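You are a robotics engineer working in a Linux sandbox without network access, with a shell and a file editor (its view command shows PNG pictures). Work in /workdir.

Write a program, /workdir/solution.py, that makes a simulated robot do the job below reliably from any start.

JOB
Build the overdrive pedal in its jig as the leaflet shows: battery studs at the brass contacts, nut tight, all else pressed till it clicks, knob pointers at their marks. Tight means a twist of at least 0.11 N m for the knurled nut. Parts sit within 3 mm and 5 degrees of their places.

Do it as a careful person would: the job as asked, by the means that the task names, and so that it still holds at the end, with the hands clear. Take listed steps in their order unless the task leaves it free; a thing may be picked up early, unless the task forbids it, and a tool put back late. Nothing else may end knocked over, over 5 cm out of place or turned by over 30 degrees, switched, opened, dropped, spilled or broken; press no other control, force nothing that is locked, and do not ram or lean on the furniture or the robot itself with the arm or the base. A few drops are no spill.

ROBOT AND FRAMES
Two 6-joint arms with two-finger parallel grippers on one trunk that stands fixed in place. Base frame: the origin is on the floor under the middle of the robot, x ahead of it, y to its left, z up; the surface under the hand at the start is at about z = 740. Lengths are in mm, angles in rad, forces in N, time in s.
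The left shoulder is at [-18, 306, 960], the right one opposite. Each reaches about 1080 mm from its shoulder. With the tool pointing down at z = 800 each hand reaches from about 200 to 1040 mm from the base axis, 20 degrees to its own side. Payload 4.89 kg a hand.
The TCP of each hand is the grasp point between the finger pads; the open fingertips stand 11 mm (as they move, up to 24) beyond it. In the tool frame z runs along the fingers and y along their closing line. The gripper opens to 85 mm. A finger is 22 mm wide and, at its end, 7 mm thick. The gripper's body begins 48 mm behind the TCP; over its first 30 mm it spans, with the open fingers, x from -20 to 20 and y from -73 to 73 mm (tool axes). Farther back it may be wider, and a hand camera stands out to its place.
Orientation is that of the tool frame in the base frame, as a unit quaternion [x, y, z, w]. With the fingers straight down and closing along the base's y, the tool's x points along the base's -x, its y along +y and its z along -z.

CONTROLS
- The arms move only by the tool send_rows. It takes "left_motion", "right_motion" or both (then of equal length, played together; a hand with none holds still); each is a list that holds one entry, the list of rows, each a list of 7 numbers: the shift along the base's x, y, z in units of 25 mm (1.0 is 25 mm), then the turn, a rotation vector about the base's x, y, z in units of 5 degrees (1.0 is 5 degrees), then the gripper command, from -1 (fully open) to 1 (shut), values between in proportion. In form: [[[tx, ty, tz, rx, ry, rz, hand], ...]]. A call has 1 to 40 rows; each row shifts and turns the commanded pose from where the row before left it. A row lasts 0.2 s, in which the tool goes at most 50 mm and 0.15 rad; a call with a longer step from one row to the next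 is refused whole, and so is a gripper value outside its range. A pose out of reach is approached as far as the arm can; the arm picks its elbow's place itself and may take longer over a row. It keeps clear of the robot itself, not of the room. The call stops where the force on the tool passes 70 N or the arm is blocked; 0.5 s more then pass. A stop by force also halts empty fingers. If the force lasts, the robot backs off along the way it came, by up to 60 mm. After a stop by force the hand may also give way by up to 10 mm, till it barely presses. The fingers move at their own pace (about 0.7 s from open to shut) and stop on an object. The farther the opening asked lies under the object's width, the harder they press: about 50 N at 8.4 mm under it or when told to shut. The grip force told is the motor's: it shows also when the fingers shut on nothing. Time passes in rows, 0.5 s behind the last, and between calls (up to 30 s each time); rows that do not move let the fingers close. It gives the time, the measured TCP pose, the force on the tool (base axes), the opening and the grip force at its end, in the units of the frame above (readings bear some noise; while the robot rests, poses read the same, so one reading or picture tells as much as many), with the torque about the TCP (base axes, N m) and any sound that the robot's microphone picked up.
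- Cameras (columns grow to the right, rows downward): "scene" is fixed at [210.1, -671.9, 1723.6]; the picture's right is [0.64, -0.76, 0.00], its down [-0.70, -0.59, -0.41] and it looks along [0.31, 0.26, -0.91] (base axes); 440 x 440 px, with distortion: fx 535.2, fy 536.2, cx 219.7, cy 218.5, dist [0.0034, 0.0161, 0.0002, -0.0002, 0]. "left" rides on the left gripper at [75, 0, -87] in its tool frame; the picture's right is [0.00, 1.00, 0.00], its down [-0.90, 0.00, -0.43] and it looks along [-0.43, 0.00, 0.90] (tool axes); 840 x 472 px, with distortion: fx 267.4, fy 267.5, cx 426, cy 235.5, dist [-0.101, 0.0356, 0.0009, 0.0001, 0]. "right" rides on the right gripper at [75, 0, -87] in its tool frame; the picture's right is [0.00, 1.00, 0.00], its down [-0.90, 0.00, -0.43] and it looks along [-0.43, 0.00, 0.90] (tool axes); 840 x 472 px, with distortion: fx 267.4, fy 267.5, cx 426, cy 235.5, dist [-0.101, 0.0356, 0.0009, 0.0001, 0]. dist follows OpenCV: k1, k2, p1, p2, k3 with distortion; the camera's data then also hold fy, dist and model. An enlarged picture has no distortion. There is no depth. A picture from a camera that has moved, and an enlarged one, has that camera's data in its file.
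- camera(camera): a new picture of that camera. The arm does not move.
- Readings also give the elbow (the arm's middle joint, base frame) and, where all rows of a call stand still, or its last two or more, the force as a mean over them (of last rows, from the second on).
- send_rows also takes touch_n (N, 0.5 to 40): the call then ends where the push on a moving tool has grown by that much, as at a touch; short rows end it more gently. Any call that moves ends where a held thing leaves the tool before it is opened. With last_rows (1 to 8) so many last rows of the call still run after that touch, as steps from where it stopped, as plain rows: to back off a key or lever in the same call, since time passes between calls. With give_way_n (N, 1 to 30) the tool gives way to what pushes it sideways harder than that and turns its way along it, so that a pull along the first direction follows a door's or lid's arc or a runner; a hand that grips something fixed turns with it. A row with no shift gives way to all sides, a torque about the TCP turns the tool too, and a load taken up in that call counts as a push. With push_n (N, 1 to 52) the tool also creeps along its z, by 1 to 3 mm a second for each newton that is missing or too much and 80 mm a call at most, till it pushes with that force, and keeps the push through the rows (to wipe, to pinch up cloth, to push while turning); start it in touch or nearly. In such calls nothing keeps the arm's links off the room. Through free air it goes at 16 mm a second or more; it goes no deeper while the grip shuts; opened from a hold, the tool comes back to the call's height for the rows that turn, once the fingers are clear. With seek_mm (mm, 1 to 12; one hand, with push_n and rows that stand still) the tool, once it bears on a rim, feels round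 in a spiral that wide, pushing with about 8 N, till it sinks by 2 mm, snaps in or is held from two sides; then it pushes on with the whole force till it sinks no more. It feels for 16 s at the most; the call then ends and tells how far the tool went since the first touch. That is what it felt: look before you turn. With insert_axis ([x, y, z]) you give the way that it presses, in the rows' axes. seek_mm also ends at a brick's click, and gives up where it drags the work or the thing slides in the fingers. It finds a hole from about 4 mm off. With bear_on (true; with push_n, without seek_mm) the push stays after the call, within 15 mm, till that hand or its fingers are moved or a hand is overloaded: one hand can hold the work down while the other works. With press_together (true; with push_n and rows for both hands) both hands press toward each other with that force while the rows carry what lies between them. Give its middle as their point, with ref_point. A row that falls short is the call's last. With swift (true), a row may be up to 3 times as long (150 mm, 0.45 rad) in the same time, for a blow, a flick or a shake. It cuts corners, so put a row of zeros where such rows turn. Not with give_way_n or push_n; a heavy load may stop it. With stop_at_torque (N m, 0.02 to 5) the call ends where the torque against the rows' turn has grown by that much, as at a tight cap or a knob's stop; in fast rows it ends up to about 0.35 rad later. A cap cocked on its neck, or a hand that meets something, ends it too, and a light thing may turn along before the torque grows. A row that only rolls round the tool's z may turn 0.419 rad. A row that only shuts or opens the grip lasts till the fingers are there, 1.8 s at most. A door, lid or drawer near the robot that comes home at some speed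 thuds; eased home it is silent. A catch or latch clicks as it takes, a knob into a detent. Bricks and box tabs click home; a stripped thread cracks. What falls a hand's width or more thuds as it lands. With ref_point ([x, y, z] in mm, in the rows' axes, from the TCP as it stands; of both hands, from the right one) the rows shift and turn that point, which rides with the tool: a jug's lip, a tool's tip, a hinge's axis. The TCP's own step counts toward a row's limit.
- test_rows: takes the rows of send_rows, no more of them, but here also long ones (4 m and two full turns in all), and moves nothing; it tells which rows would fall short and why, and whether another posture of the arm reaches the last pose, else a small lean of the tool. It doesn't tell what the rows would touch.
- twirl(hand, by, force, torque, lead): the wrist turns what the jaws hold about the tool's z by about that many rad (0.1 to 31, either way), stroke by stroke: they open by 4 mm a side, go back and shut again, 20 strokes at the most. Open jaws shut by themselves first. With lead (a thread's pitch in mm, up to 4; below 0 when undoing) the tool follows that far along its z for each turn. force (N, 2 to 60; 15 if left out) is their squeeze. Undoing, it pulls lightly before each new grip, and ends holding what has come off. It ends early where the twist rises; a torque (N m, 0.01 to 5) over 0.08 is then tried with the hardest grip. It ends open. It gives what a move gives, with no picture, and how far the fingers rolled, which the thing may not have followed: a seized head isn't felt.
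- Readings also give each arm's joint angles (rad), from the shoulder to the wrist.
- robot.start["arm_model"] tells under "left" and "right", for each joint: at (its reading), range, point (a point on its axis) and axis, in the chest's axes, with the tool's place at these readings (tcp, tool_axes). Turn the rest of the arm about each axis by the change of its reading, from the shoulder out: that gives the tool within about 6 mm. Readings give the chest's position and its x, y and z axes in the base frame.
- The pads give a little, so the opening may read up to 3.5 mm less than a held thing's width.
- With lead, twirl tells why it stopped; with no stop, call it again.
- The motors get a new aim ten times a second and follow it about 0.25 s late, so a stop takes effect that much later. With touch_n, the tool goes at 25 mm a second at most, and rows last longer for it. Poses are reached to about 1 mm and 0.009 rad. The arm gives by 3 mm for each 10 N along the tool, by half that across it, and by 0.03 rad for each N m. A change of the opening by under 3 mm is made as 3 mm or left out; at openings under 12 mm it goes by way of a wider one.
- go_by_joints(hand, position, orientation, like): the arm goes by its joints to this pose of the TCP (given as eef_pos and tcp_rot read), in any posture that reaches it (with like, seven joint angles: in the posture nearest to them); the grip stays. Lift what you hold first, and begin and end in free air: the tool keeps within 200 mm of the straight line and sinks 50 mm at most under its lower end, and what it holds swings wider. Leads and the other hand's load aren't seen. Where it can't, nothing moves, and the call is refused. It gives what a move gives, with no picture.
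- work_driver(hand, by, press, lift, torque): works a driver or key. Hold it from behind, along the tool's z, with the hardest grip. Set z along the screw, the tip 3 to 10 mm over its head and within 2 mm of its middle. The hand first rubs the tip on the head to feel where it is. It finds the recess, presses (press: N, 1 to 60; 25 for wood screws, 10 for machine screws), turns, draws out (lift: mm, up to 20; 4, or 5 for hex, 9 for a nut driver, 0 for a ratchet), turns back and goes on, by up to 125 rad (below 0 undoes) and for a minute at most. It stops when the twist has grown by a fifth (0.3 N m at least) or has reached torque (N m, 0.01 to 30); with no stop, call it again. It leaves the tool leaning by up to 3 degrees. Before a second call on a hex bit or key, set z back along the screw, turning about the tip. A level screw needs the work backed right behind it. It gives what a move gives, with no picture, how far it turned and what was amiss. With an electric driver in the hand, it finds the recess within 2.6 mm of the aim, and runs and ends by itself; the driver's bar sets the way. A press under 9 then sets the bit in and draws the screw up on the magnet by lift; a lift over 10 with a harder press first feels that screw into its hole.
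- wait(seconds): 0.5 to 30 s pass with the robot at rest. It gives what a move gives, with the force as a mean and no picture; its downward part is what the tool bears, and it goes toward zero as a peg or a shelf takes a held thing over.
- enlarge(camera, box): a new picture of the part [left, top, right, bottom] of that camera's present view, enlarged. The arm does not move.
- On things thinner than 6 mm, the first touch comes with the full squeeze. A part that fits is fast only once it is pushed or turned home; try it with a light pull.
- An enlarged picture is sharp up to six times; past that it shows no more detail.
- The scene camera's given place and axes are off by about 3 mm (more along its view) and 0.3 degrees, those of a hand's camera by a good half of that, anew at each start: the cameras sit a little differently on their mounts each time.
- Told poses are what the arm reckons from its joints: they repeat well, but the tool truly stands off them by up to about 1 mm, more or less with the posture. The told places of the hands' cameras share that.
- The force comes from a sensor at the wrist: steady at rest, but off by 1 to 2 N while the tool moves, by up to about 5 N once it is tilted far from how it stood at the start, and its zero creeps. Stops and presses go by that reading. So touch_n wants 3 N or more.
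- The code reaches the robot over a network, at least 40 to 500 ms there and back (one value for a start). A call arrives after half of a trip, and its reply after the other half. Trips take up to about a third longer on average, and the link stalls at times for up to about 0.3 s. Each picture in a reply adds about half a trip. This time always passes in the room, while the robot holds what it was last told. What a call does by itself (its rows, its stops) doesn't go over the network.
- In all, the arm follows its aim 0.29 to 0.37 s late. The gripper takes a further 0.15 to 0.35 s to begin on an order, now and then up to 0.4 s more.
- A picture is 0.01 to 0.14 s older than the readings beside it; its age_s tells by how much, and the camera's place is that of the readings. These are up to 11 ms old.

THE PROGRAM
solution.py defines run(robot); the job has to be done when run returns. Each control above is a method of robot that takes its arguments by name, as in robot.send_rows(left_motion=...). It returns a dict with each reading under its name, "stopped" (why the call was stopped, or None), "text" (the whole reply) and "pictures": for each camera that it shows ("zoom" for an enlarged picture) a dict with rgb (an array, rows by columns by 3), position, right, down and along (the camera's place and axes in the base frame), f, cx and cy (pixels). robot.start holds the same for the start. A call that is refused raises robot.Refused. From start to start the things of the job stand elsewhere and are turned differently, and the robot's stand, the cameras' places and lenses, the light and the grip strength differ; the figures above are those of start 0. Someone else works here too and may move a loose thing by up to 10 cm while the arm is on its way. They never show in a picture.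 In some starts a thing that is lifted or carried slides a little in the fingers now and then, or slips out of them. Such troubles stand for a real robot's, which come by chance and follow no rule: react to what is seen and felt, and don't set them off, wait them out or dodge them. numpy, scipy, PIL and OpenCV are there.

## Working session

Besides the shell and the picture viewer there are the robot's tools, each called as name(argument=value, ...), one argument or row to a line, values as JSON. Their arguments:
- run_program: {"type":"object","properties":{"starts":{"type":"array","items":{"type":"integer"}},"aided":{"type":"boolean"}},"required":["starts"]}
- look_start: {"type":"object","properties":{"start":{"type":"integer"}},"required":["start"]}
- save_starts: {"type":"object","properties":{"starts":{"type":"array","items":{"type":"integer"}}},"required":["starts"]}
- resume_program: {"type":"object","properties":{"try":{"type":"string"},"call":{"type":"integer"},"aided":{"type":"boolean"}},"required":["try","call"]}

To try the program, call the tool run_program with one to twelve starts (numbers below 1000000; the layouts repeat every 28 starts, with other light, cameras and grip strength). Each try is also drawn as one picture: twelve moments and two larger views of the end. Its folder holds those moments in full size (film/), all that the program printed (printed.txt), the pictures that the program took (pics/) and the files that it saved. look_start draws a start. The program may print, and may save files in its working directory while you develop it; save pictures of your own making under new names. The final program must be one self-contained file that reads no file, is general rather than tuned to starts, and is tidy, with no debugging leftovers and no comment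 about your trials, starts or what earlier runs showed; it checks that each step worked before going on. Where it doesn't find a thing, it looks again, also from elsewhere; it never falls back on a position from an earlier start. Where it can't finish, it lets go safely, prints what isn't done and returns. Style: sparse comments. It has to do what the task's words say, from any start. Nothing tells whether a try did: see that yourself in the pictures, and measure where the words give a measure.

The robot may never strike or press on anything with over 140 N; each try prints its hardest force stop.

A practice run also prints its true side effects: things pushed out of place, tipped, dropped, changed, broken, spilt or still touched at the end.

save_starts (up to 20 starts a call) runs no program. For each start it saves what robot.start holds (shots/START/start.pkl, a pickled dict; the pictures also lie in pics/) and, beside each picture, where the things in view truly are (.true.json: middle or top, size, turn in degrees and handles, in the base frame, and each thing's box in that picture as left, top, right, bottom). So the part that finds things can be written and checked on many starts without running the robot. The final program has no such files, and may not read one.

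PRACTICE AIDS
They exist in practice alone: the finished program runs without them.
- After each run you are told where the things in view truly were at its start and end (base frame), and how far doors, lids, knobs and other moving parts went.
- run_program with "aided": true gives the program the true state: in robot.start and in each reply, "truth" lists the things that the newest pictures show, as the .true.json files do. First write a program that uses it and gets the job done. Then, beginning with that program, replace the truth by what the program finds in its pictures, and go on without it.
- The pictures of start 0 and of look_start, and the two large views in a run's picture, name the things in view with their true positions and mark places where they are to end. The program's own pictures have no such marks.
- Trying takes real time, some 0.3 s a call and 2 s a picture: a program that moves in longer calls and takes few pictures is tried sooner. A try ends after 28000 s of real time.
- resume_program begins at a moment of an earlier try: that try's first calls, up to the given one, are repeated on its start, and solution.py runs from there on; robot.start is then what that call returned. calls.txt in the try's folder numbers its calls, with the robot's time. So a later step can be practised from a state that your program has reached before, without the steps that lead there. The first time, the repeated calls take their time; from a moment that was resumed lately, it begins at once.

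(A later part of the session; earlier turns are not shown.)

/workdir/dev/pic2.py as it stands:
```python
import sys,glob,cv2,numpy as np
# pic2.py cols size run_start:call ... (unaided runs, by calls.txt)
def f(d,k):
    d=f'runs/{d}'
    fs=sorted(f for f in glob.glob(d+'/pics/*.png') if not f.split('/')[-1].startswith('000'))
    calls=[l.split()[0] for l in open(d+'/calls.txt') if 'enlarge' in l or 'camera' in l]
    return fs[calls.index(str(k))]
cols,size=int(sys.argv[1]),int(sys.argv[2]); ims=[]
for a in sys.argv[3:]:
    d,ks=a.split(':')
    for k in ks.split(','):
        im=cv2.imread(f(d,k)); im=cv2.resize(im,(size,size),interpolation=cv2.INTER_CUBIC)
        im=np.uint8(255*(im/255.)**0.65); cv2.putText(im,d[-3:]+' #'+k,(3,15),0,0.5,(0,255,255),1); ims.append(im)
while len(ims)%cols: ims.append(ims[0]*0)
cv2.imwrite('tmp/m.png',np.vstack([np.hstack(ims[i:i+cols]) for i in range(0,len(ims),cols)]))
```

```bash
cd /workdir && sed -n 56,175p runs/031_start126/calls.txt | awk '{printf "%s:%s%s ", $1,$2,($4=="send_rows"?"":substr($4,1,1))}'
```

```text
56:101.3e 57:101.7e 58:104.1 59:104.4e 60:106.8 61:107.0e 62:111.8 63:113.2 64:113.5e 65:116.7 66:118.2 67:120.1 68:121.7 69:126.9 70:127.2e 71:127.8e 72:129.4 73:132.0 74:133.9 75:135.6 76:142.4 77:143.8 78:145.7 79:147.4 80:149.2 81:151.0 82:152.8 83:154.8 84:157.6 85:157.9e 86:158.3e 87:160.8 88:167.1 89:167.4e 90:167.9e 91:168.4e 92:168.8e 93:169.2e 94:169.7e 95:173.3 96:173.7e 97:176.8 98:177.2e 99:180.4 100:180.7e 101:183.3 102:183.6e 103:186.0 104:186.3e 105:190.7 106:191.1e 107:194.2 108:196.1 109:197.9 110:200.4 111:202.4 112:202.7e 113:203.2e 114:204.8 115:207.5 116:209.4 117:211.2 118:216.9 119:218.5 120:220.3 121:222.2 122:224.0 123:225.8 124:227.6 125:229.7 126:232.4 127:232.7e 128:233.2e 129:235.6 130:238.1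 131:238.3e 132:238.9e 133:239.4e 134:239.9e 135:240.4e 136:240.8e 137:244.5 138:244.8e 139:247.9 140:248.2e 141:251.4 142:251.7e 143:254.3 144:254.7e 145:257.1 146:257.4e 147:264.6 148:264.9e 149:268.1 150:269.8 151:271.6 152:274.0 153:277.4 154:279.0 155:282.1 156:283.7 157:286.6 158:288.0 159:291.1 160:291.4e 161:293.8 162:294.1e 163:299.3 164:300.7 165:301.0e 166:304.0 167:305.6 168:307.5 169:309.2 170:317.0 171:317.3e 172:318.0e 173:319.6 174:321.1 175:323.7 
```

```bash
cd /workdir && python3 dev/pic2.py 6 260 031_start126:59,64,70,71,86,102,104,106,112,128,144,146,148,160,162,165,171,172
```

```text
(no output)
```

View /workdir/tmp/m.png

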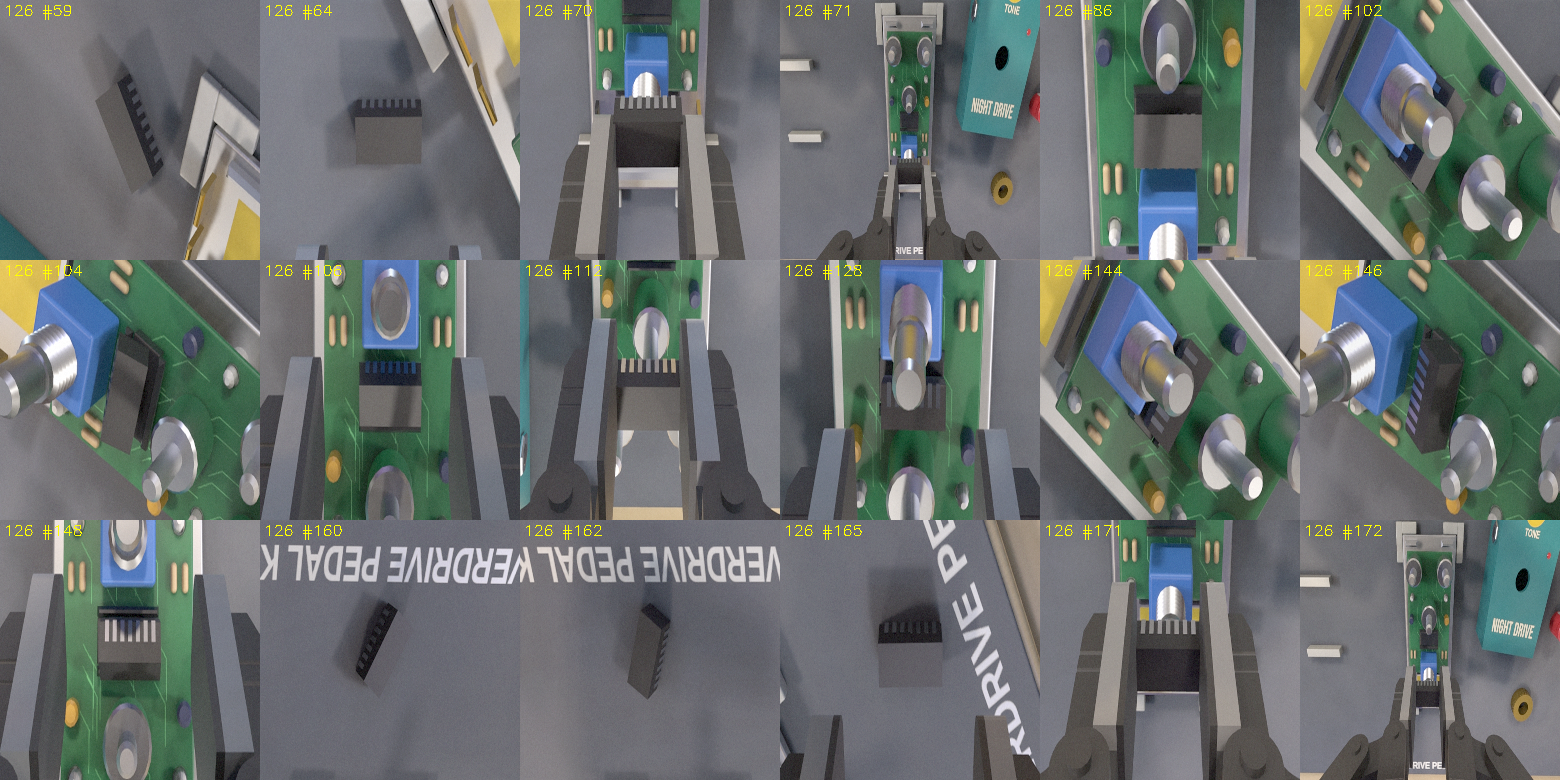

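run_program(
  starts=[140,142,143,144,145,146,148,149,151,152,158,162],
)

```text
start 140: the program ran to its end; ended at 772 s after 423 calls; force stops 0; side effects: none; picture: runs/032_start140/film.png
truly, at the start (base frame, mm): block battery middle [463.0, -104.0, 759.0], turned -81.0 degrees; circuit board middle [387.0, -255.0, 772.0], turned -102.0 degrees; amplifier chip middle [387.0, -319.0, 755.0], turned -177.0 degrees; pedal cover middle [391.0, -409.0, 765.0], turned -165.0 degrees; knurled nut middle [469.0, -572.0, 755.0], turned -180.0 degrees; foot switch cap middle [597.0, -733.0, 757.0], turned 104.0 degrees; red knob middle [566.0, -641.0, 759.0], turned 105.0 degrees; yellow knob middle [533.0, -724.0, 759.0], turned -20.0 degrees; blue knob middle [643.0, -629.0, 748.0], turned 94.0 degrees; yellow kids t-shirt middle [712.0, 27.0, 767.0], its own corners (two of the hem, then the upper outer ends) [[643.0, 43.0, 741.0], [778.0, 137.0, 747.0], [788.0, 1.0, 742.0], [710.0, 14.0, 741.0]], the middle of its top edge [774.0, -1.0, 746.0], 20% lying open; pedal base plate middle [516.0, -421.0, 760.0], turned -90.0 degrees; pedal kit board middle [496.0, -421.0, 749.0], turned -90.0 degrees
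truly, at the end (base frame, mm): block battery middle [474.0, -421.0, 764.0], turned -90.0 degrees; circuit board middle [532.0, -421.0, 785.0], turned -90.0 degrees; amplifier chip middle [519.0, -421.0, 773.0], turned 90.0 degrees; pedal cover middle [517.0, -421.0, 770.0], turned -90.0 degrees; knurled nut middle [500.0, -421.0, 789.0], turned -157.0 degrees; foot switch cap middle [499.0, -421.0, 805.0], turned 121.0 degrees; red knob middle [563.0, -406.0, 794.0], turned -90.0 degrees; yellow knob middle [537.0, -421.0, 794.0], turned -90.0 degrees; blue knob middle [563.0, -436.0, 794.0], turned -89.0 degrees; pedal leaflet middle [784.0, -488.0, 873.0], turned -95.0 degrees; pedal base plate middle [517.0, -421.0, 760.0], turned -90.0 degrees; pedal kit board middle [497.0, -421.0, 749.0], turned -90.0 degrees
nut: tightened with 0.17 N m
the pedal is built

start 142: the program ran to its end; ended at 560 s after 374 calls; force stops 0; side effects: none; picture: runs/032_start142/film.png
truly, at the start (base frame, mm): block battery middle [467.0, -225.0, 759.0], turned 95.0 degrees; circuit board middle [543.0, -288.0, 779.0], turned 143.0 degrees; amplifier chip middle [548.0, -372.0, 755.0], turned -163.0 degrees; pedal cover middle [411.0, -467.0, 763.0], turned -164.0 degrees; knurled nut middle [429.0, -646.0, 755.0], turned -170.0 degrees; foot switch cap middle [634.0, -723.0, 757.0], turned -39.0 degrees; red knob middle [503.0, -522.0, 759.0], turned -65.0 degrees; yellow knob middle [556.0, -691.0, 759.0], turned -130.0 degrees; blue knob middle [578.0, -544.0, 759.0], turned -161.0 degrees; pedal base plate middle [566.0, -421.0, 760.0], turned -90.0 degrees; pedal kit board middle [546.0, -421.0, 749.0], turned -90.0 degrees; yellow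 kids t-shirt middle [762.0, 27.0, 767.0], its own corners (two of the hem, then the upper outer ends) [[693.0, 43.0, 741.0], [828.0, 137.0, 747.0], [838.0, 1.0, 742.0], [760.0, 14.0, 741.0]], the middle of its top edge [824.0, -1.0, 746.0], 20% lying open
truly, at the end (base frame, mm): block battery middle [524.0, -421.0, 764.0], turned -90.0 degrees; circuit board middle [582.0, -421.0, 785.0], turned -90.0 degrees; amplifier chip middle [569.0, -421.0, 773.0], turned -91.0 degrees; pedal cover middle [567.0, -421.0, 770.0], turned -90.0 degrees; knurled nut middle [550.0, -421.0, 789.0], turned -131.0 degrees; foot switch cap middle [550.0, -421.0, 804.0], turned -22.0 degrees; red knob middle [613.0, -406.0, 794.0], turned -89.0 degrees; yellow knob middle [587.0, -421.0, 794.0], turned -90.0 degrees; blue knob middle [613.0, -436.0, 794.0], turned -90.0 degrees; pedal base plate middle [567.0, -421.0, 760.0], turned -90.0 degrees; pedal leaflet middle [849.0, -377.0, 873.0], turned -72.0 degrees; pedal kit board middle [547.0, -421.0, 749.0], turned -90.0 degrees
nut: tightened with 0.18 N m
the pedal is built

start 143: the program ran to its end; ended at 751 s after 494 calls; force stops 0; side effects: none; picture: runs/032_start143/film.png
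truly, at the start (base frame, mm): block battery middle [509.0, -133.0, 759.0], turned 28.0 degrees; circuit board middle [362.0, -219.0, 770.0], turned -97.0 degrees; amplifier chip middle [574.0, -512.0, 755.0], turned 23.0 degrees; pedal cover middle [384.0, -445.0, 765.0], turned -17.0 degrees; knurled nut middle [392.0, -565.0, 755.0], turned -70.0 degrees; foot switch cap middle [476.0, -765.0, 746.0], turned -87.0 degrees; red knob middle [468.0, -606.0, 759.0], turned 123.0 degrees; yellow knob middle [469.0, -703.0, 759.0], turned 35.0 degrees; blue knob middle [524.0, -558.0, 759.0], turned -140.0 degrees; pedal base plate middle [516.0, -421.0, 760.0], turned -90.0 degrees; pedal kit board middle [496.0, -421.0, 749.0], turned -90.0 degrees; pedal leaflet middle [791.0, -548.0, 873.0], turned -103.0 degrees
truly, at the end (base frame, mm): block battery middle [472.0, -420.0, 764.0], turned -89.0 degrees; circuit board middle [530.0, -421.0, 785.0], turned -90.0 degrees; amplifier chip middle [517.0, -421.0, 773.0], turned 90.0 degrees; pedal cover middle [516.0, -421.0, 770.0], turned -90.0 degrees; knurled nut middle [498.0, -421.0, 789.0], turned -42.0 degrees; foot switch cap middle [498.0, -421.0, 804.0], turned -63.0 degrees; red knob middle [562.0, -406.0, 794.0], turned -90.0 degrees; yellow knob middle [536.0, -421.0, 794.0], turned -90.0 degrees; blue knob middle [562.0, -436.0, 794.0], turned -91.0 degrees; pedal base plate middle [516.0, -421.0, 760.0], turned -90.0 degrees; pedal kit board middle [496.0, -421.0, 749.0], turned -90.0 degrees; pedal leaflet middle [791.0, -548.0, 873.0], turned -103.0 degrees
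nut: tightened with 0.17 N m
yellow knob: a move ended early: stopped in row 12 (right hand): the held thing left the tool; the commanded pose is now the measured one
the pedal is built

start 144: the program ran to its end; ended at 925 s after 547 calls; force stops 0; side effects: none; picture: runs/032_start144/film.png
truly, at the start (base frame, mm): block battery middle [508.0, 136.0, 759.0], turned -70.0 degrees; circuit board middle [697.0, 101.0, 778.0], turned -7.0 degrees; amplifier chip middle [683.0, -213.0, 744.0], turned -52.0 degrees; pedal cover middle [864.0, -120.0, 765.0], turned -49.0 degrees; knurled nut middle [761.0, -184.0, 755.0], turned -136.0 degrees; foot switch cap middle [998.0, -234.0, 757.0], turned -104.0 degrees; red knob middle [909.0, -219.0, 759.0], turned -88.0 degrees; yellow knob middle [956.0, -222.0, 759.0], turned 163.0 degrees; blue knob middle [1000.0, -70.0, 748.0], turned 141.0 degrees; yellow kids t-shirt middle [591.0, 417.0, 767.0], its own corners (two of the hem, then the upper outer ends) [[531.0, 379.0, 741.0], [559.0, 541.0, 747.0], [663.0, 452.0, 742.0], [599.0, 406.0, 741.0]], the middle of its top edge [654.0, 441.0, 746.0], 20% lying open; pedal leaflet middle [947.0, 169.0, 873.0], turned -39.0 degrees; pedal base plate middle [769.0, -39.0, 760.0], turned -45.0 degrees; pedal kit board middle [754.0, -53.0, 749.0], turned -45.0 degrees
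truly, at the end (base frame, mm): block battery middle [738.0, -70.0, 764.0], turned -45.0 degrees; circuit board middle [779.0, -29.0, 785.0], turned -45.0 degrees; amplifier chip middle [770.0, -38.0, 773.0], turned -45.0 degrees; pedal cover middle [769.0, -39.0, 770.0], turned -46.0 degrees; knurled nut middle [757.0, -51.0, 789.0], turned -130.0 degrees; foot switch cap middle [757.0, -51.0, 804.0], turned 58.0 degrees; red knob middle [791.0, 4.0, 794.0], turned -46.0 degrees; yellow knob middle [783.0, -25.0, 794.0], turned -45.0 degrees; blue knob middle [812.0, -18.0, 794.0], turned -44.0 degrees; pedal base plate middle [769.0, -39.0, 760.0], turned -45.0 degrees; pedal kit board middle [755.0, -53.0, 749.0], turned -45.0 degrees; pedal leaflet middle [947.0, 169.0, 873.0], turned -39.0 degrees
nut: tightened with 0.20 N m
cap: the grasp missed
the pedal is built

start 145: the program ran to its end; ended at 747 s after 425 calls; force stops 0; side effects: none; picture: runs/032_start145/film.png
truly, at the start (base frame, mm): block battery middle [453.0, -137.0, 757.0], turned -107.0 degrees; circuit board middle [381.0, -226.0, 772.0], turned 28.0 degrees; amplifier chip middle [452.0, -662.0, 755.0], turned 45.0 degrees; pedal cover middle [597.0, -616.0, 765.0], turned 146.0 degrees; knurled nut middle [368.0, -662.0, 752.0], turned 24.0 degrees; foot switch cap middle [445.0, -771.0, 757.0], turned 8.0 degrees; red knob middle [486.0, -624.0, 759.0], turned 83.0 degrees; yellow knob middle [494.0, -723.0, 759.0], turned 47.0 degrees; blue knob middle [512.0, -584.0, 759.0], turned -132.0 degrees; yellow kids t-shirt middle [712.0, -23.0, 767.0], its own corners (two of the hem, then the upper outer ends) [[643.0, -7.0, 741.0], [778.0, 87.0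, 747.0], [788.0, -49.0, 742.0], [710.0, -36.0, 741.0]], the middle of its top edge [774.0, -51.0, 746.0], 20% lying open; pedal kit board middle [496.0, -471.0, 749.0], turned -90.0 degrees; pedal base plate middle [516.0, -471.0, 760.0], turned -90.0 degrees
truly, at the end (base frame, mm): block battery middle [472.0, -470.0, 764.0], turned -90.0 degrees; circuit board middle [530.0, -470.0, 785.0], turned -90.0 degrees; amplifier chip middle [517.0, -470.0, 773.0], turned 90.0 degrees; pedal cover middle [516.0, -470.0, 770.0], turned -90.0 degrees; knurled nut middle [498.0, -470.0, 789.0], turned -14.0 degrees; foot switch cap middle [498.0, -470.0, 804.0], turned 31.0 degrees; red knob middle [562.0, -455.0, 794.0], turned -90.0 degrees; yellow knob middle [536.0, -470.0, 794.0], turned -90.0 degrees; blue knob middle [562.0, -485.0, 794.0], turned -90.0 degrees; pedal base plate middle [516.0, -470.0, 760.0], turned -90.0 degrees; pedal kit board middle [496.0, -471.0, 749.0], turned -90.0 degrees; pedal leaflet middle [819.0, -496.0, 873.0], turned -76.0 degrees
nut: it is no longer where it was seen
nut: tightened with 0.17 N m
the pedal is built

start 146: the program ran to its end; ended at 789 s after 436 calls; force stops 0; side effects: none; picture: runs/032_start146/film.png
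truly, at the start (base frame, mm): block battery middle [573.0, -249.0, 759.0], turned 28.0 degrees; circuit board middle [468.0, -273.0, 772.0], turned -12.0 degrees; amplifier chip middle [365.0, -330.0, 744.0], turned -86.0 degrees; pedal cover middle [526.0, -546.0, 765.0], turned -94.0 degrees; knurled nut middle [415.0, -562.0, 755.0], turned 140.0 degrees; foot switch cap middle [519.0, -760.0, 750.0], turned -165.0 degrees; red knob middle [506.0, -631.0, 759.0], turned -62.0 degrees; yellow knob middle [575.0, -690.0, 759.0], turned -12.0 degrees; blue knob middle [592.0, -604.0, 759.0], turned -21.0 degrees; yellow kids t-shirt middle [712.0, 27.0, 767.0], its own corners (two of the hem, then the upper outer ends) [[643.0, 43.0, 741.0], [778.0, 137.0, 747.0], [788.0, 1.0, 742.0], [710.0, 14.0, 741.0]], the middle of its top edge [774.0, -1.0, 746.0], 20% lying open; pedal base plate middle [516.0, -421.0, 760.0], turned -90.0 degrees; pedal kit board middle [496.0, -421.0, 749.0], turned -90.0 degrees; pedal leaflet middle [799.0, -423.0, 873.0], turned -99.0 degrees
truly, at the end (base frame, mm): block battery middle [473.0, -420.0, 764.0], turned -90.0 degrees; circuit board middle [531.0, -421.0, 785.0], turned -90.0 degrees; amplifier chip middle [518.0, -421.0, 773.0], turned -90.0 degrees; pedal cover middle [517.0, -421.0, 770.0], turned -90.0 degrees; knurled nut middle [499.0, -421.0, 789.0], turned 154.0 degrees; foot switch cap middle [499.0, -421.0, 804.0], turned -165.0 degrees; red knob middle [563.0, -406.0, 794.0], turned -89.0 degrees; yellow knob middle [537.0, -421.0, 794.0], turned -90.0 degrees; blue knob middle [563.0, -436.0, 794.0], turned -90.0 degrees; pedal leaflet middle [799.0, -423.0, 873.0], turned -99.0 degrees; pedal base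 plate middle [517.0, -421.0, 760.0], turned -90.0 degrees; pedal kit board middle [497.0, -421.0, 749.0], turned -90.0 degrees
battery: it is no longer where it was seen
nut: tightened with 0.18 N m
the pedal is built

start 148: the program ran to its end; ended at 726 s after 424 calls; force stops 0; side effects: none; picture: runs/032_start148/film.png
truly, at the start (base frame, mm): block battery middle [534.0, -264.0, 759.0], turned 81.0 degrees; circuit board middle [475.0, -393.0, 777.0], turned -154.0 degrees; amplifier chip middle [455.0, -570.0, 755.0], turned 155.0 degrees; pedal cover middle [535.0, -646.0, 765.0], turned -98.0 degrees; knurled nut middle [415.0, -675.0, 755.0], turned -33.0 degrees; foot switch cap middle [463.0, -879.0, 746.0], turned -128.0 degrees; red knob middle [547.0, -717.0, 759.0], turned 94.0 degrees; yellow knob middle [519.0, -834.0, 759.0], turned -53.0 degrees; blue knob middle [599.0, -758.0, 759.0], turned -112.0 degrees; yellow kids t-shirt middle [712.0, -73.0, 767.0], its own corners (two of the hem, then the upper outer ends) [[643.0, -57.0, 741.0], [778.0, 37.0, 747.0], [789.0, -99.0, 742.0], [710.0, -86.0, 741.0]], the middle of its top edge [774.0, -101.0, 746.0], 20% lying open
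truly, at the end (base frame, mm): block battery middle [473.0, -521.0, 764.0], turned -91.0 degrees; circuit board middle [531.0, -521.0, 785.0], turned -90.0 degrees; amplifier chip middle [518.0, -521.0, 773.0], turned 89.0 degrees; pedal cover middle [517.0, -521.0, 770.0], turned -90.0 degrees; knurled nut middle [499.0, -521.0, 789.0], turned -19.0 degrees; foot switch cap middle [499.0, -521.0, 804.0], turned 114.0 degrees; red knob middle [563.0, -507.0, 794.0], turned -88.0 degrees; yellow knob middle [537.0, -521.0, 794.0], turned -91.0 degrees; blue knob middle [563.0, -537.0, 794.0], turned -91.0 degrees; pedal leaflet middle [791.0, -494.0, 873.0], turned -76.0 degrees; pedal base plate middle [517.0, -521.0, 760.0], turned -90.0 degrees; pedal kit board middle [496.0, -521.0, 749.0], turned -90.0 degrees
nut: tightened with 0.17 N m
the pedal is built

start 149: the program ran to its end; ended at 923 s after 492 calls; force stops 0; side effects: none; picture: runs/032_start149/film.png
truly, at the start (base frame, mm): block battery middle [422.0, -210.0, 759.0], turned 123.0 degrees; circuit board middle [369.0, -287.0, 772.0], turned -76.0 degrees; amplifier chip middle [503.0, -423.0, 755.0], turned -80.0 degrees; pedal cover middle [430.0, -628.0, 765.0], turned 77.0 degrees; knurled nut middle [346.0, -750.0, 744.0], turned -81.0 degrees; foot switch cap middle [578.0, -864.0, 746.0], turned 117.0 degrees; red knob middle [536.0, -656.0, 759.0], turned -128.0 degrees; yellow knob middle [550.0, -797.0, 759.0], turned 80.0 degrees; blue knob middle [584.0, -638.0, 759.0], turned 36.0 degrees
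truly, at the end (base frame, mm): block battery middle [472.0, -521.0, 764.0], turned -90.0 degrees; circuit board middle [531.0, -521.0, 785.0], turned -90.0 degrees; amplifier chip middle [518.0, -521.0, 773.0], turned -90.0 degrees; pedal cover middle [517.0, -521.0, 770.0], turned -90.0 degrees; knurled nut middle [499.0, -521.0, 789.0], turned 85.0 degrees; foot switch cap middle [499.0, -521.0, 804.0], turned 127.0 degrees; red knob middle [563.0, -506.0, 794.0], turned -91.0 degrees; yellow knob middle [537.0, -521.0, 794.0], turned -90.0 degrees; blue knob middle [563.0, -536.0, 794.0], turned -92.0 degrees; pedal leaflet middle [772.0, -441.0, 873.0], turned -81.0 degrees; pedal base plate middle [517.0, -521.0, 760.0], turned -90.0 degrees; pedal kit board middle [496.0, -521.0, 749.0], turned -90.0 degrees
nut: tightened with 0.19 N m
the pedal is built

start 151: the program ran to its end; ended at 944 s after 549 calls; force stops 0; side effects: none; picture: runs/032_start151/film.png
truly, at the start (base frame, mm): block battery middle [568.0, 293.0, 759.0], turned -95.0 degrees; circuit board middle [510.0, 149.0, 771.0], turned -81.0 degrees; amplifier chip middle [620.0, 78.0, 755.0], turned 9.0 degrees; pedal cover middle [882.0, 57.0, 765.0], turned 50.0 degrees; knurled nut middle [867.0, -72.0, 755.0], turned 40.0 degrees; foot switch cap middle [839.0, -206.0, 746.0], turned -151.0 degrees; red knob middle [845.0, 11.0, 759.0], turned 26.0 degrees; yellow knob middle [937.0, -107.0, 759.0], turned -172.0 degrees; blue knob middle [977.0, -28.0, 759.0], turned 19.0 degrees; pedal base plate middle [769.0, 103.0, 760.0], turned -45.0 degrees; pedal kit board middle [754.0, 88.0, 749.0], turned -45.0 degrees; yellow kids t-shirt middle [591.0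, 558.0, 767.0], its own corners (two of the hem, then the upper outer ends) [[531.0, 520.0, 741.0], [559.0, 682.0, 747.0], [663.0, 593.0, 742.0], [599.0, 547.0, 741.0]], the middle of its top edge [654.0, 582.0, 746.0], 20% lying open
truly, at the end (base frame, mm): block battery middle [738.0, 72.0, 764.0], turned -45.0 degrees; circuit board middle [779.0, 113.0, 785.0], turned -45.0 degrees; amplifier chip middle [770.0, 103.0, 773.0], turned -46.0 degrees; pedal cover middle [769.0, 102.0, 770.0], turned -45.0 degrees; knurled nut middle [756.0, 90.0, 789.0], turned 46.0 degrees; foot switch cap middle [756.0, 90.0, 804.0], turned -112.0 degrees; red knob middle [791.0, 145.0, 794.0], turned -45.0 degrees; yellow knob middle [783.0, 116.0, 794.0], turned -46.0 degrees; blue knob middle [812.0, 124.0, 794.0], turned -44.0 degrees; pedal base plate middle [769.0, 102.0, 760.0], turned -45.0 degrees; pedal leaflet middle [1010.0, 264.0, 873.0], turned -38.0 degrees; pedal kit board middle [755.0, 89.0, 749.0], turned -45.0 degrees
board: a move ended early: stopped in row 5 (left hand): the held thing left the tool; the commanded pose is now the measured one
chip: it is no longer where it was seen
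nut: tightened with 0.18 N m
the pedal is built

start 152: the program ran to its end; ended at 780 s after 507 calls; force stops 0; side effects: none; picture: runs/032_start152/film.png
truly, at the start (base frame, mm): block battery middle [359.0, 290.0, 759.0], turned 42.0 degrees; circuit board middle [336.0, 193.0, 772.0], turned 85.0 degrees; amplifier chip middle [308.0, 12.0, 744.0], turned -179.0 degrees; pedal cover middle [580.0, -106.0, 762.0], turned -2.0 degrees; knurled nut middle [309.0, -175.0, 752.0], turned -87.0 degrees; foot switch cap middle [585.0, -295.0, 746.0], turned 162.0 degrees; red knob middle [413.0, -231.0, 759.0], turned 163.0 degrees; yellow knob middle [465.0, -324.0, 759.0], turned -117.0 degrees; blue knob middle [505.0, -257.0, 759.0], turned 53.0 degrees; pedal leaflet middle [736.0, -24.0, 873.0], turned -94.0 degrees; yellow kids t-shirt middle [662.0, 427.0, 767.0], its own corners (two of the hem, then the upper outer ends) [[593.0, 443.0, 741.0], [728.0, 537.0, 747.0], [738.0, 401.0, 742.0], [660.0, 414.0, 741.0]], the middle of its top edge [724.0, 399.0, 746.0], 20% lying open; pedal base plate middle [466.0, -21.0, 760.0], turned -90.0 degrees; pedal kit board middle [446.0, -21.0, 749.0], turned -90.0 degrees
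truly, at the end (base frame, mm): block battery middle [423.0, -20.0, 764.0], turned -90.0 degrees; circuit board middle [481.0, -20.0, 785.0], turned -90.0 degrees; amplifier chip middle [468.0, -20.0, 773.0], turned -90.0 degrees; pedal cover middle [467.0, -20.0, 770.0], turned -90.0 degrees; knurled nut middle [449.0, -20.0, 789.0], turned -154.0 degrees; foot switch cap middle [449.0, -20.0, 804.0], turned -85.0 degrees; red knob middle [513.0, -5.0, 794.0], turned -90.0 degrees; yellow knob middle [487.0, -20.0, 794.0], turned -90.0 degrees; blue knob middle [513.0, -35.0, 794.0], turned -92.0 degrees; pedal leaflet middle [736.0, -24.0, 873.0], turned -94.0 degrees; pedal base plate middle [467.0, -20.0, 760.0], turned -90.0 degrees; pedal kit board middle [446.0, -21.0, 749.0], turned -90.0 degrees
nut: tightened with 0.17 N m
cap: it is no longer where it was seen
the pedal is built

start 158: the program ran to its end; ended at 562 s after 368 calls; force stops 0; side effects: none; picture: runs/032_start158/film.png
truly, at the start (base frame, mm): block battery middle [459.0, -298.0, 759.0], turned -125.0 degrees; circuit board middle [364.0, -344.0, 771.0], turned 61.0 degrees; amplifier chip middle [416.0, -459.0, 755.0], turned -139.0 degrees; pedal cover middle [403.0, -679.0, 765.0], turned -179.0 degrees; knurled nut middle [485.0, -666.0, 755.0], turned 151.0 degrees; foot switch cap middle [472.0, -795.0, 757.0], turned -47.0 degrees; red knob middle [526.0, -664.0, 759.0], turned 36.0 degrees; yellow knob middle [542.0, -763.0, 759.0], turned 143.0 degrees; blue knob middle [611.0, -660.0, 759.0], turned -56.0 degrees; yellow kids t-shirt middle [712.0, -23.0, 767.0], its own corners (two of the hem, then the upper outer ends) [[643.0, -7.0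, 741.0], [778.0, 87.0, 747.0], [788.0, -49.0, 742.0], [710.0, -36.0, 741.0]], the middle of its top edge [774.0, -51.0, 746.0], 20% lying open
truly, at the end (base frame, mm): block battery middle [473.0, -471.0, 764.0], turned -90.0 degrees; circuit board middle [531.0, -471.0, 785.0], turned -90.0 degrees; amplifier chip middle [518.0, -471.0, 773.0], turned 89.0 degrees; pedal cover middle [517.0, -471.0, 770.0], turned -90.0 degrees; knurled nut middle [499.0, -471.0, 789.0], turned 171.0 degrees; foot switch cap middle [499.0, -471.0, 804.0], turned -27.0 degrees; red knob middle [563.0, -456.0, 794.0], turned -92.0 degrees; yellow knob middle [537.0, -471.0, 794.0], turned -91.0 degrees; blue knob middle [562.0, -486.0, 794.0], turned -90.0 degrees; pedal base plate middle [517.0, -471.0, 760.0], turned -90.0 degrees; pedal leaflet middle [815.0, -496.0, 873.0], turned -92.0 degrees; pedal kit board middle [496.0, -471.0, 749.0], turned -90.0 degrees
nut: tightened with 0.17 N m
the pedal is built

start 162: the program ran to its end; ended at 875 s after 456 calls; force stops 0; side effects: none; picture: runs/032_start162/film.png
truly, at the start (base frame, mm): block battery middle [540.0, 115.0, 759.0], turned 69.0 degrees; circuit board middle [652.0, 106.0, 778.0], turned 169.0 degrees; amplifier chip middle [627.0, -50.0, 744.0], turned -139.0 degrees; pedal cover middle [782.0, -113.0, 765.0], turned 96.0 degrees; knurled nut middle [866.0, -190.0, 755.0], turned 43.0 degrees; foot switch cap middle [886.0, -306.0, 746.0], turned 118.0 degrees; red knob middle [896.0, -151.0, 759.0], turned -50.0 degrees; yellow knob middle [1024.0, -191.0, 748.0], turned -111.0 degrees; blue knob middle [957.0, -45.0, 759.0], turned -73.0 degrees; pedal base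 plate middle [769.0, 32.0, 760.0], turned -45.0 degrees; pedal kit board middle [754.0, 18.0, 749.0], turned -45.0 degrees; yellow kids t-shirt middle [591.0, 487.0, 767.0], its own corners (two of the hem, then the upper outer ends) [[531.0, 449.0, 741.0], [559.0, 612.0, 747.0], [663.0, 522.0, 742.0], [599.0, 476.0, 741.0]], the middle of its top edge [654.0, 511.0, 746.0], 20% lying open
truly, at the end (base frame, mm): block battery middle [739.0, 2.0, 764.0], turned -45.0 degrees; circuit board middle [780.0, 42.0, 785.0], turned -45.0 degrees; amplifier chip middle [771.0, 33.0, 773.0], turned -45.0 degrees; pedal cover middle [770.0, 32.0, 770.0], turned -45.0 degrees; knurled nut middle [757.0, 20.0, 789.0], turned 47.0 degrees; foot switch cap middle [757.0, 20.0, 804.0], turned 106.0 degrees; red knob middle [792.0, 75.0, 794.0], turned -45.0 degrees; yellow knob middle [784.0, 46.0, 794.0], turned -44.0 degrees; blue knob middle [813.0, 54.0, 794.0], turned -46.0 degrees; pedal base plate middle [770.0, 32.0, 760.0], turned -45.0 degrees; pedal kit board middle [755.0, 18.0, 749.0], turned -45.0 degrees; pedal leaflet middle [960.0, 254.0, 873.0], turned -32.0 degrees
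nut: tightened with 0.18 N m
the pedal is built
```

```bash
cd /workdir; cmp solution.py runs/032_start162/solution.py && cmp solution.py runs/031_start113/solution.py && echo same; args=""; for d in runs/031_start* runs/032_start*; do k=$(grep enlarge $d/calls.txt | tail -2 | head -1 | cut -d' ' -f1); args="$args $(basename $d):$k"; done; python3 - $args <<'EOF'
import sys,glob,cv2,numpy as np
ims=[]
for a in sys.argv[1:]:
    d,k=a.split(':')
    f=sorted(glob.glob(f'runs/{d}/pics/*zoom.png'))[-2]
    im=cv2.imread(f); h,w=im.shape[:2]; im=im[:,int(w*.27):int(w*.73)]
    im=cv2.resize(im,(190,330),interpolation=cv2.INTER_AREA); im=np.uint8(255*(im/255.)**0.7)
    cv2.putText(im,d[-3:],(3,15),0,0.5,(0,255,255),1); ims.append(im)
cv2.imwrite('tmp/m.png',np.vstack([np.hstack(ims[i:i+8]) for i in range(0,24,8)]))
EOF
echo drops; grep -c "held thing left" runs/03[12]_start*/printed.txt | grep -v ':0'; echo slips; grep -c "slipped" runs/03[12]_start*/printed.txt | grep -v ':0'; echo missed; grep -c "grasp missed" runs/03[12]_start*/printed.txt | grep -v ':0'; echo notthere; grep -c "no longer" runs/03[12]_start*/printed.txt | grep -v ':0'; grep -h tightened runs/03[12]_start*/printed.txt | sort | uniq -c; grep -n "#" solution.py | grep -v -- '-----'
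```

```text
same
drops
runs/031_start119/printed.txt:1
runs/031_start128/printed.txt:2
runs/031_start133/printed.txt:1
runs/031_start136/printed.txt:1
runs/031_start138/printed.txt:2
runs/031_start139/printed.txt:2
runs/032_start143/printed.txt:1
runs/032_start151/printed.txt:1
slips
runs/031_start119/printed.txt:1
runs/031_start136/printed.txt:2
runs/031_start139/printed.txt:1
missed
runs/031_start119/printed.txt:1
runs/032_start144/printed.txt:1
notthere
runs/031_start139/printed.txt:1
runs/032_start145/printed.txt:1
runs/032_start146/printed.txt:1
runs/032_start151/printed.txt:1
runs/032_start152/printed.txt:1
     12 nut: tightened with 0.17 N m
      7 nut: tightened with 0.18 N m
      2 nut: tightened with 0.19 N m
      2 nut: tightened with 0.20 N m
      1 nut: tightened with 0.28 N m
260:# Jig frame: origin on the mat under the base plate's middle, y toward the knobs, x toward the brass contacts.
888:GIVE = 0.15  # mm for each newton across the tool, twice that along it
889:FOLDED = 2.78  # the elbow angle at which the forearm meets the shoulder
1099:CROSSING = 70.0  # above the mat, clear of the finished pedal
1214:FALL = 20.0  # how far from where it was let go a part is first looked for
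1386:        for again in range(len(dropped), 5):  # what falls may push other parts aside
1391:            if again % 2:  # the survey leaves out the pedal itself
1504:            if part.name == 'board' and closing[1]:  # a finger could catch a shaft as it opens
```

View /workdir/tmp/m.png

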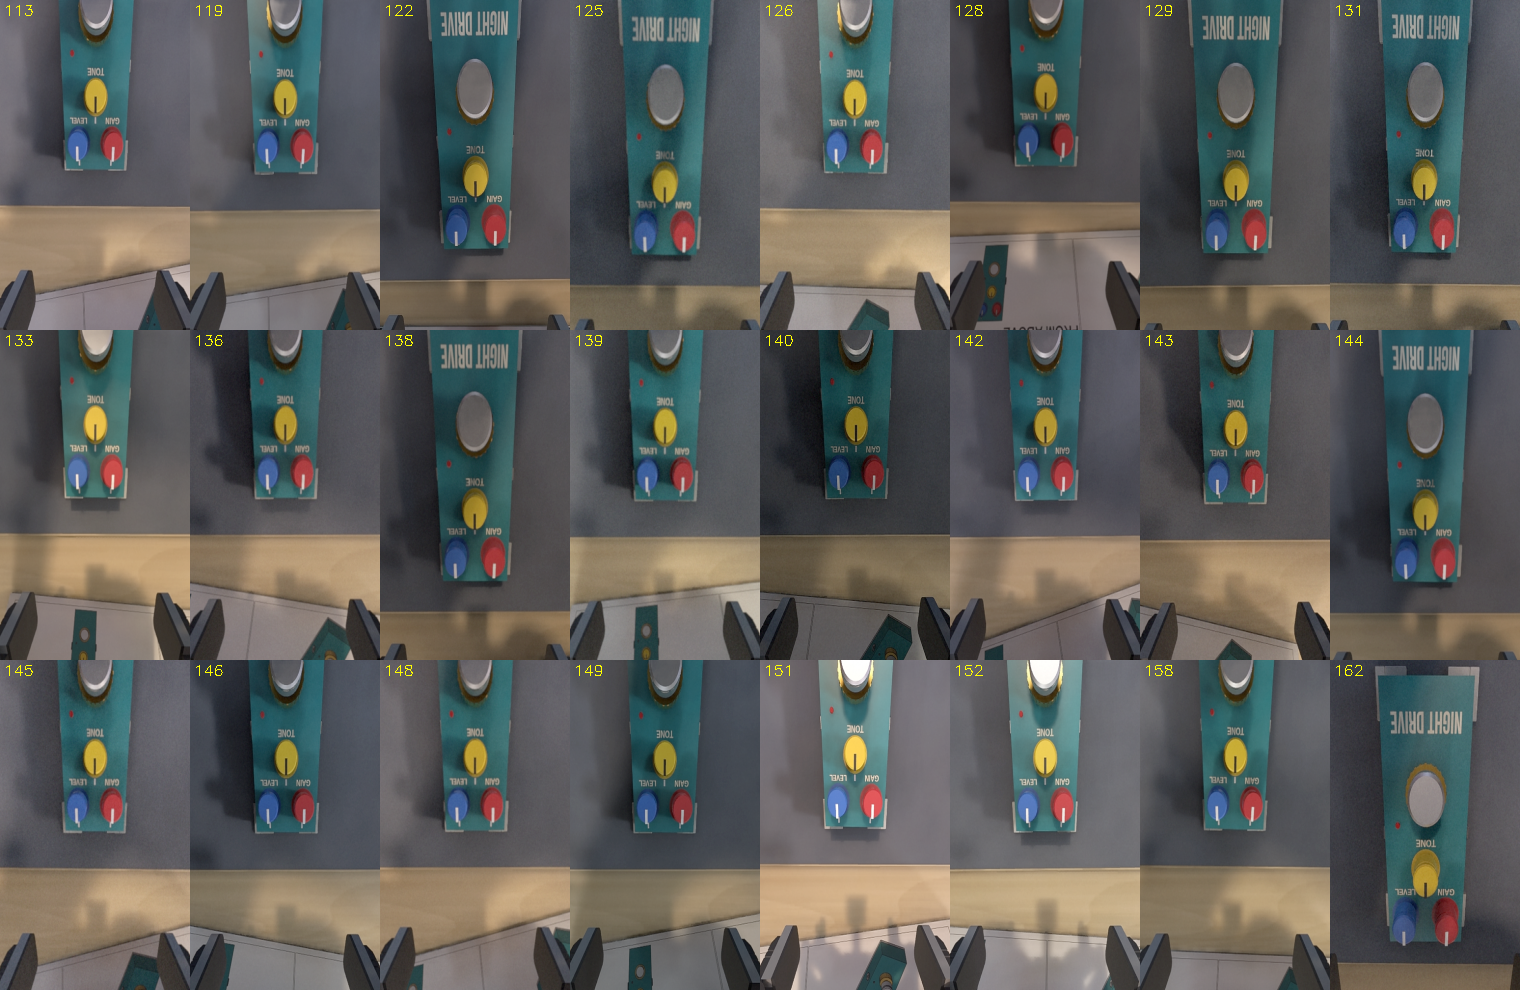

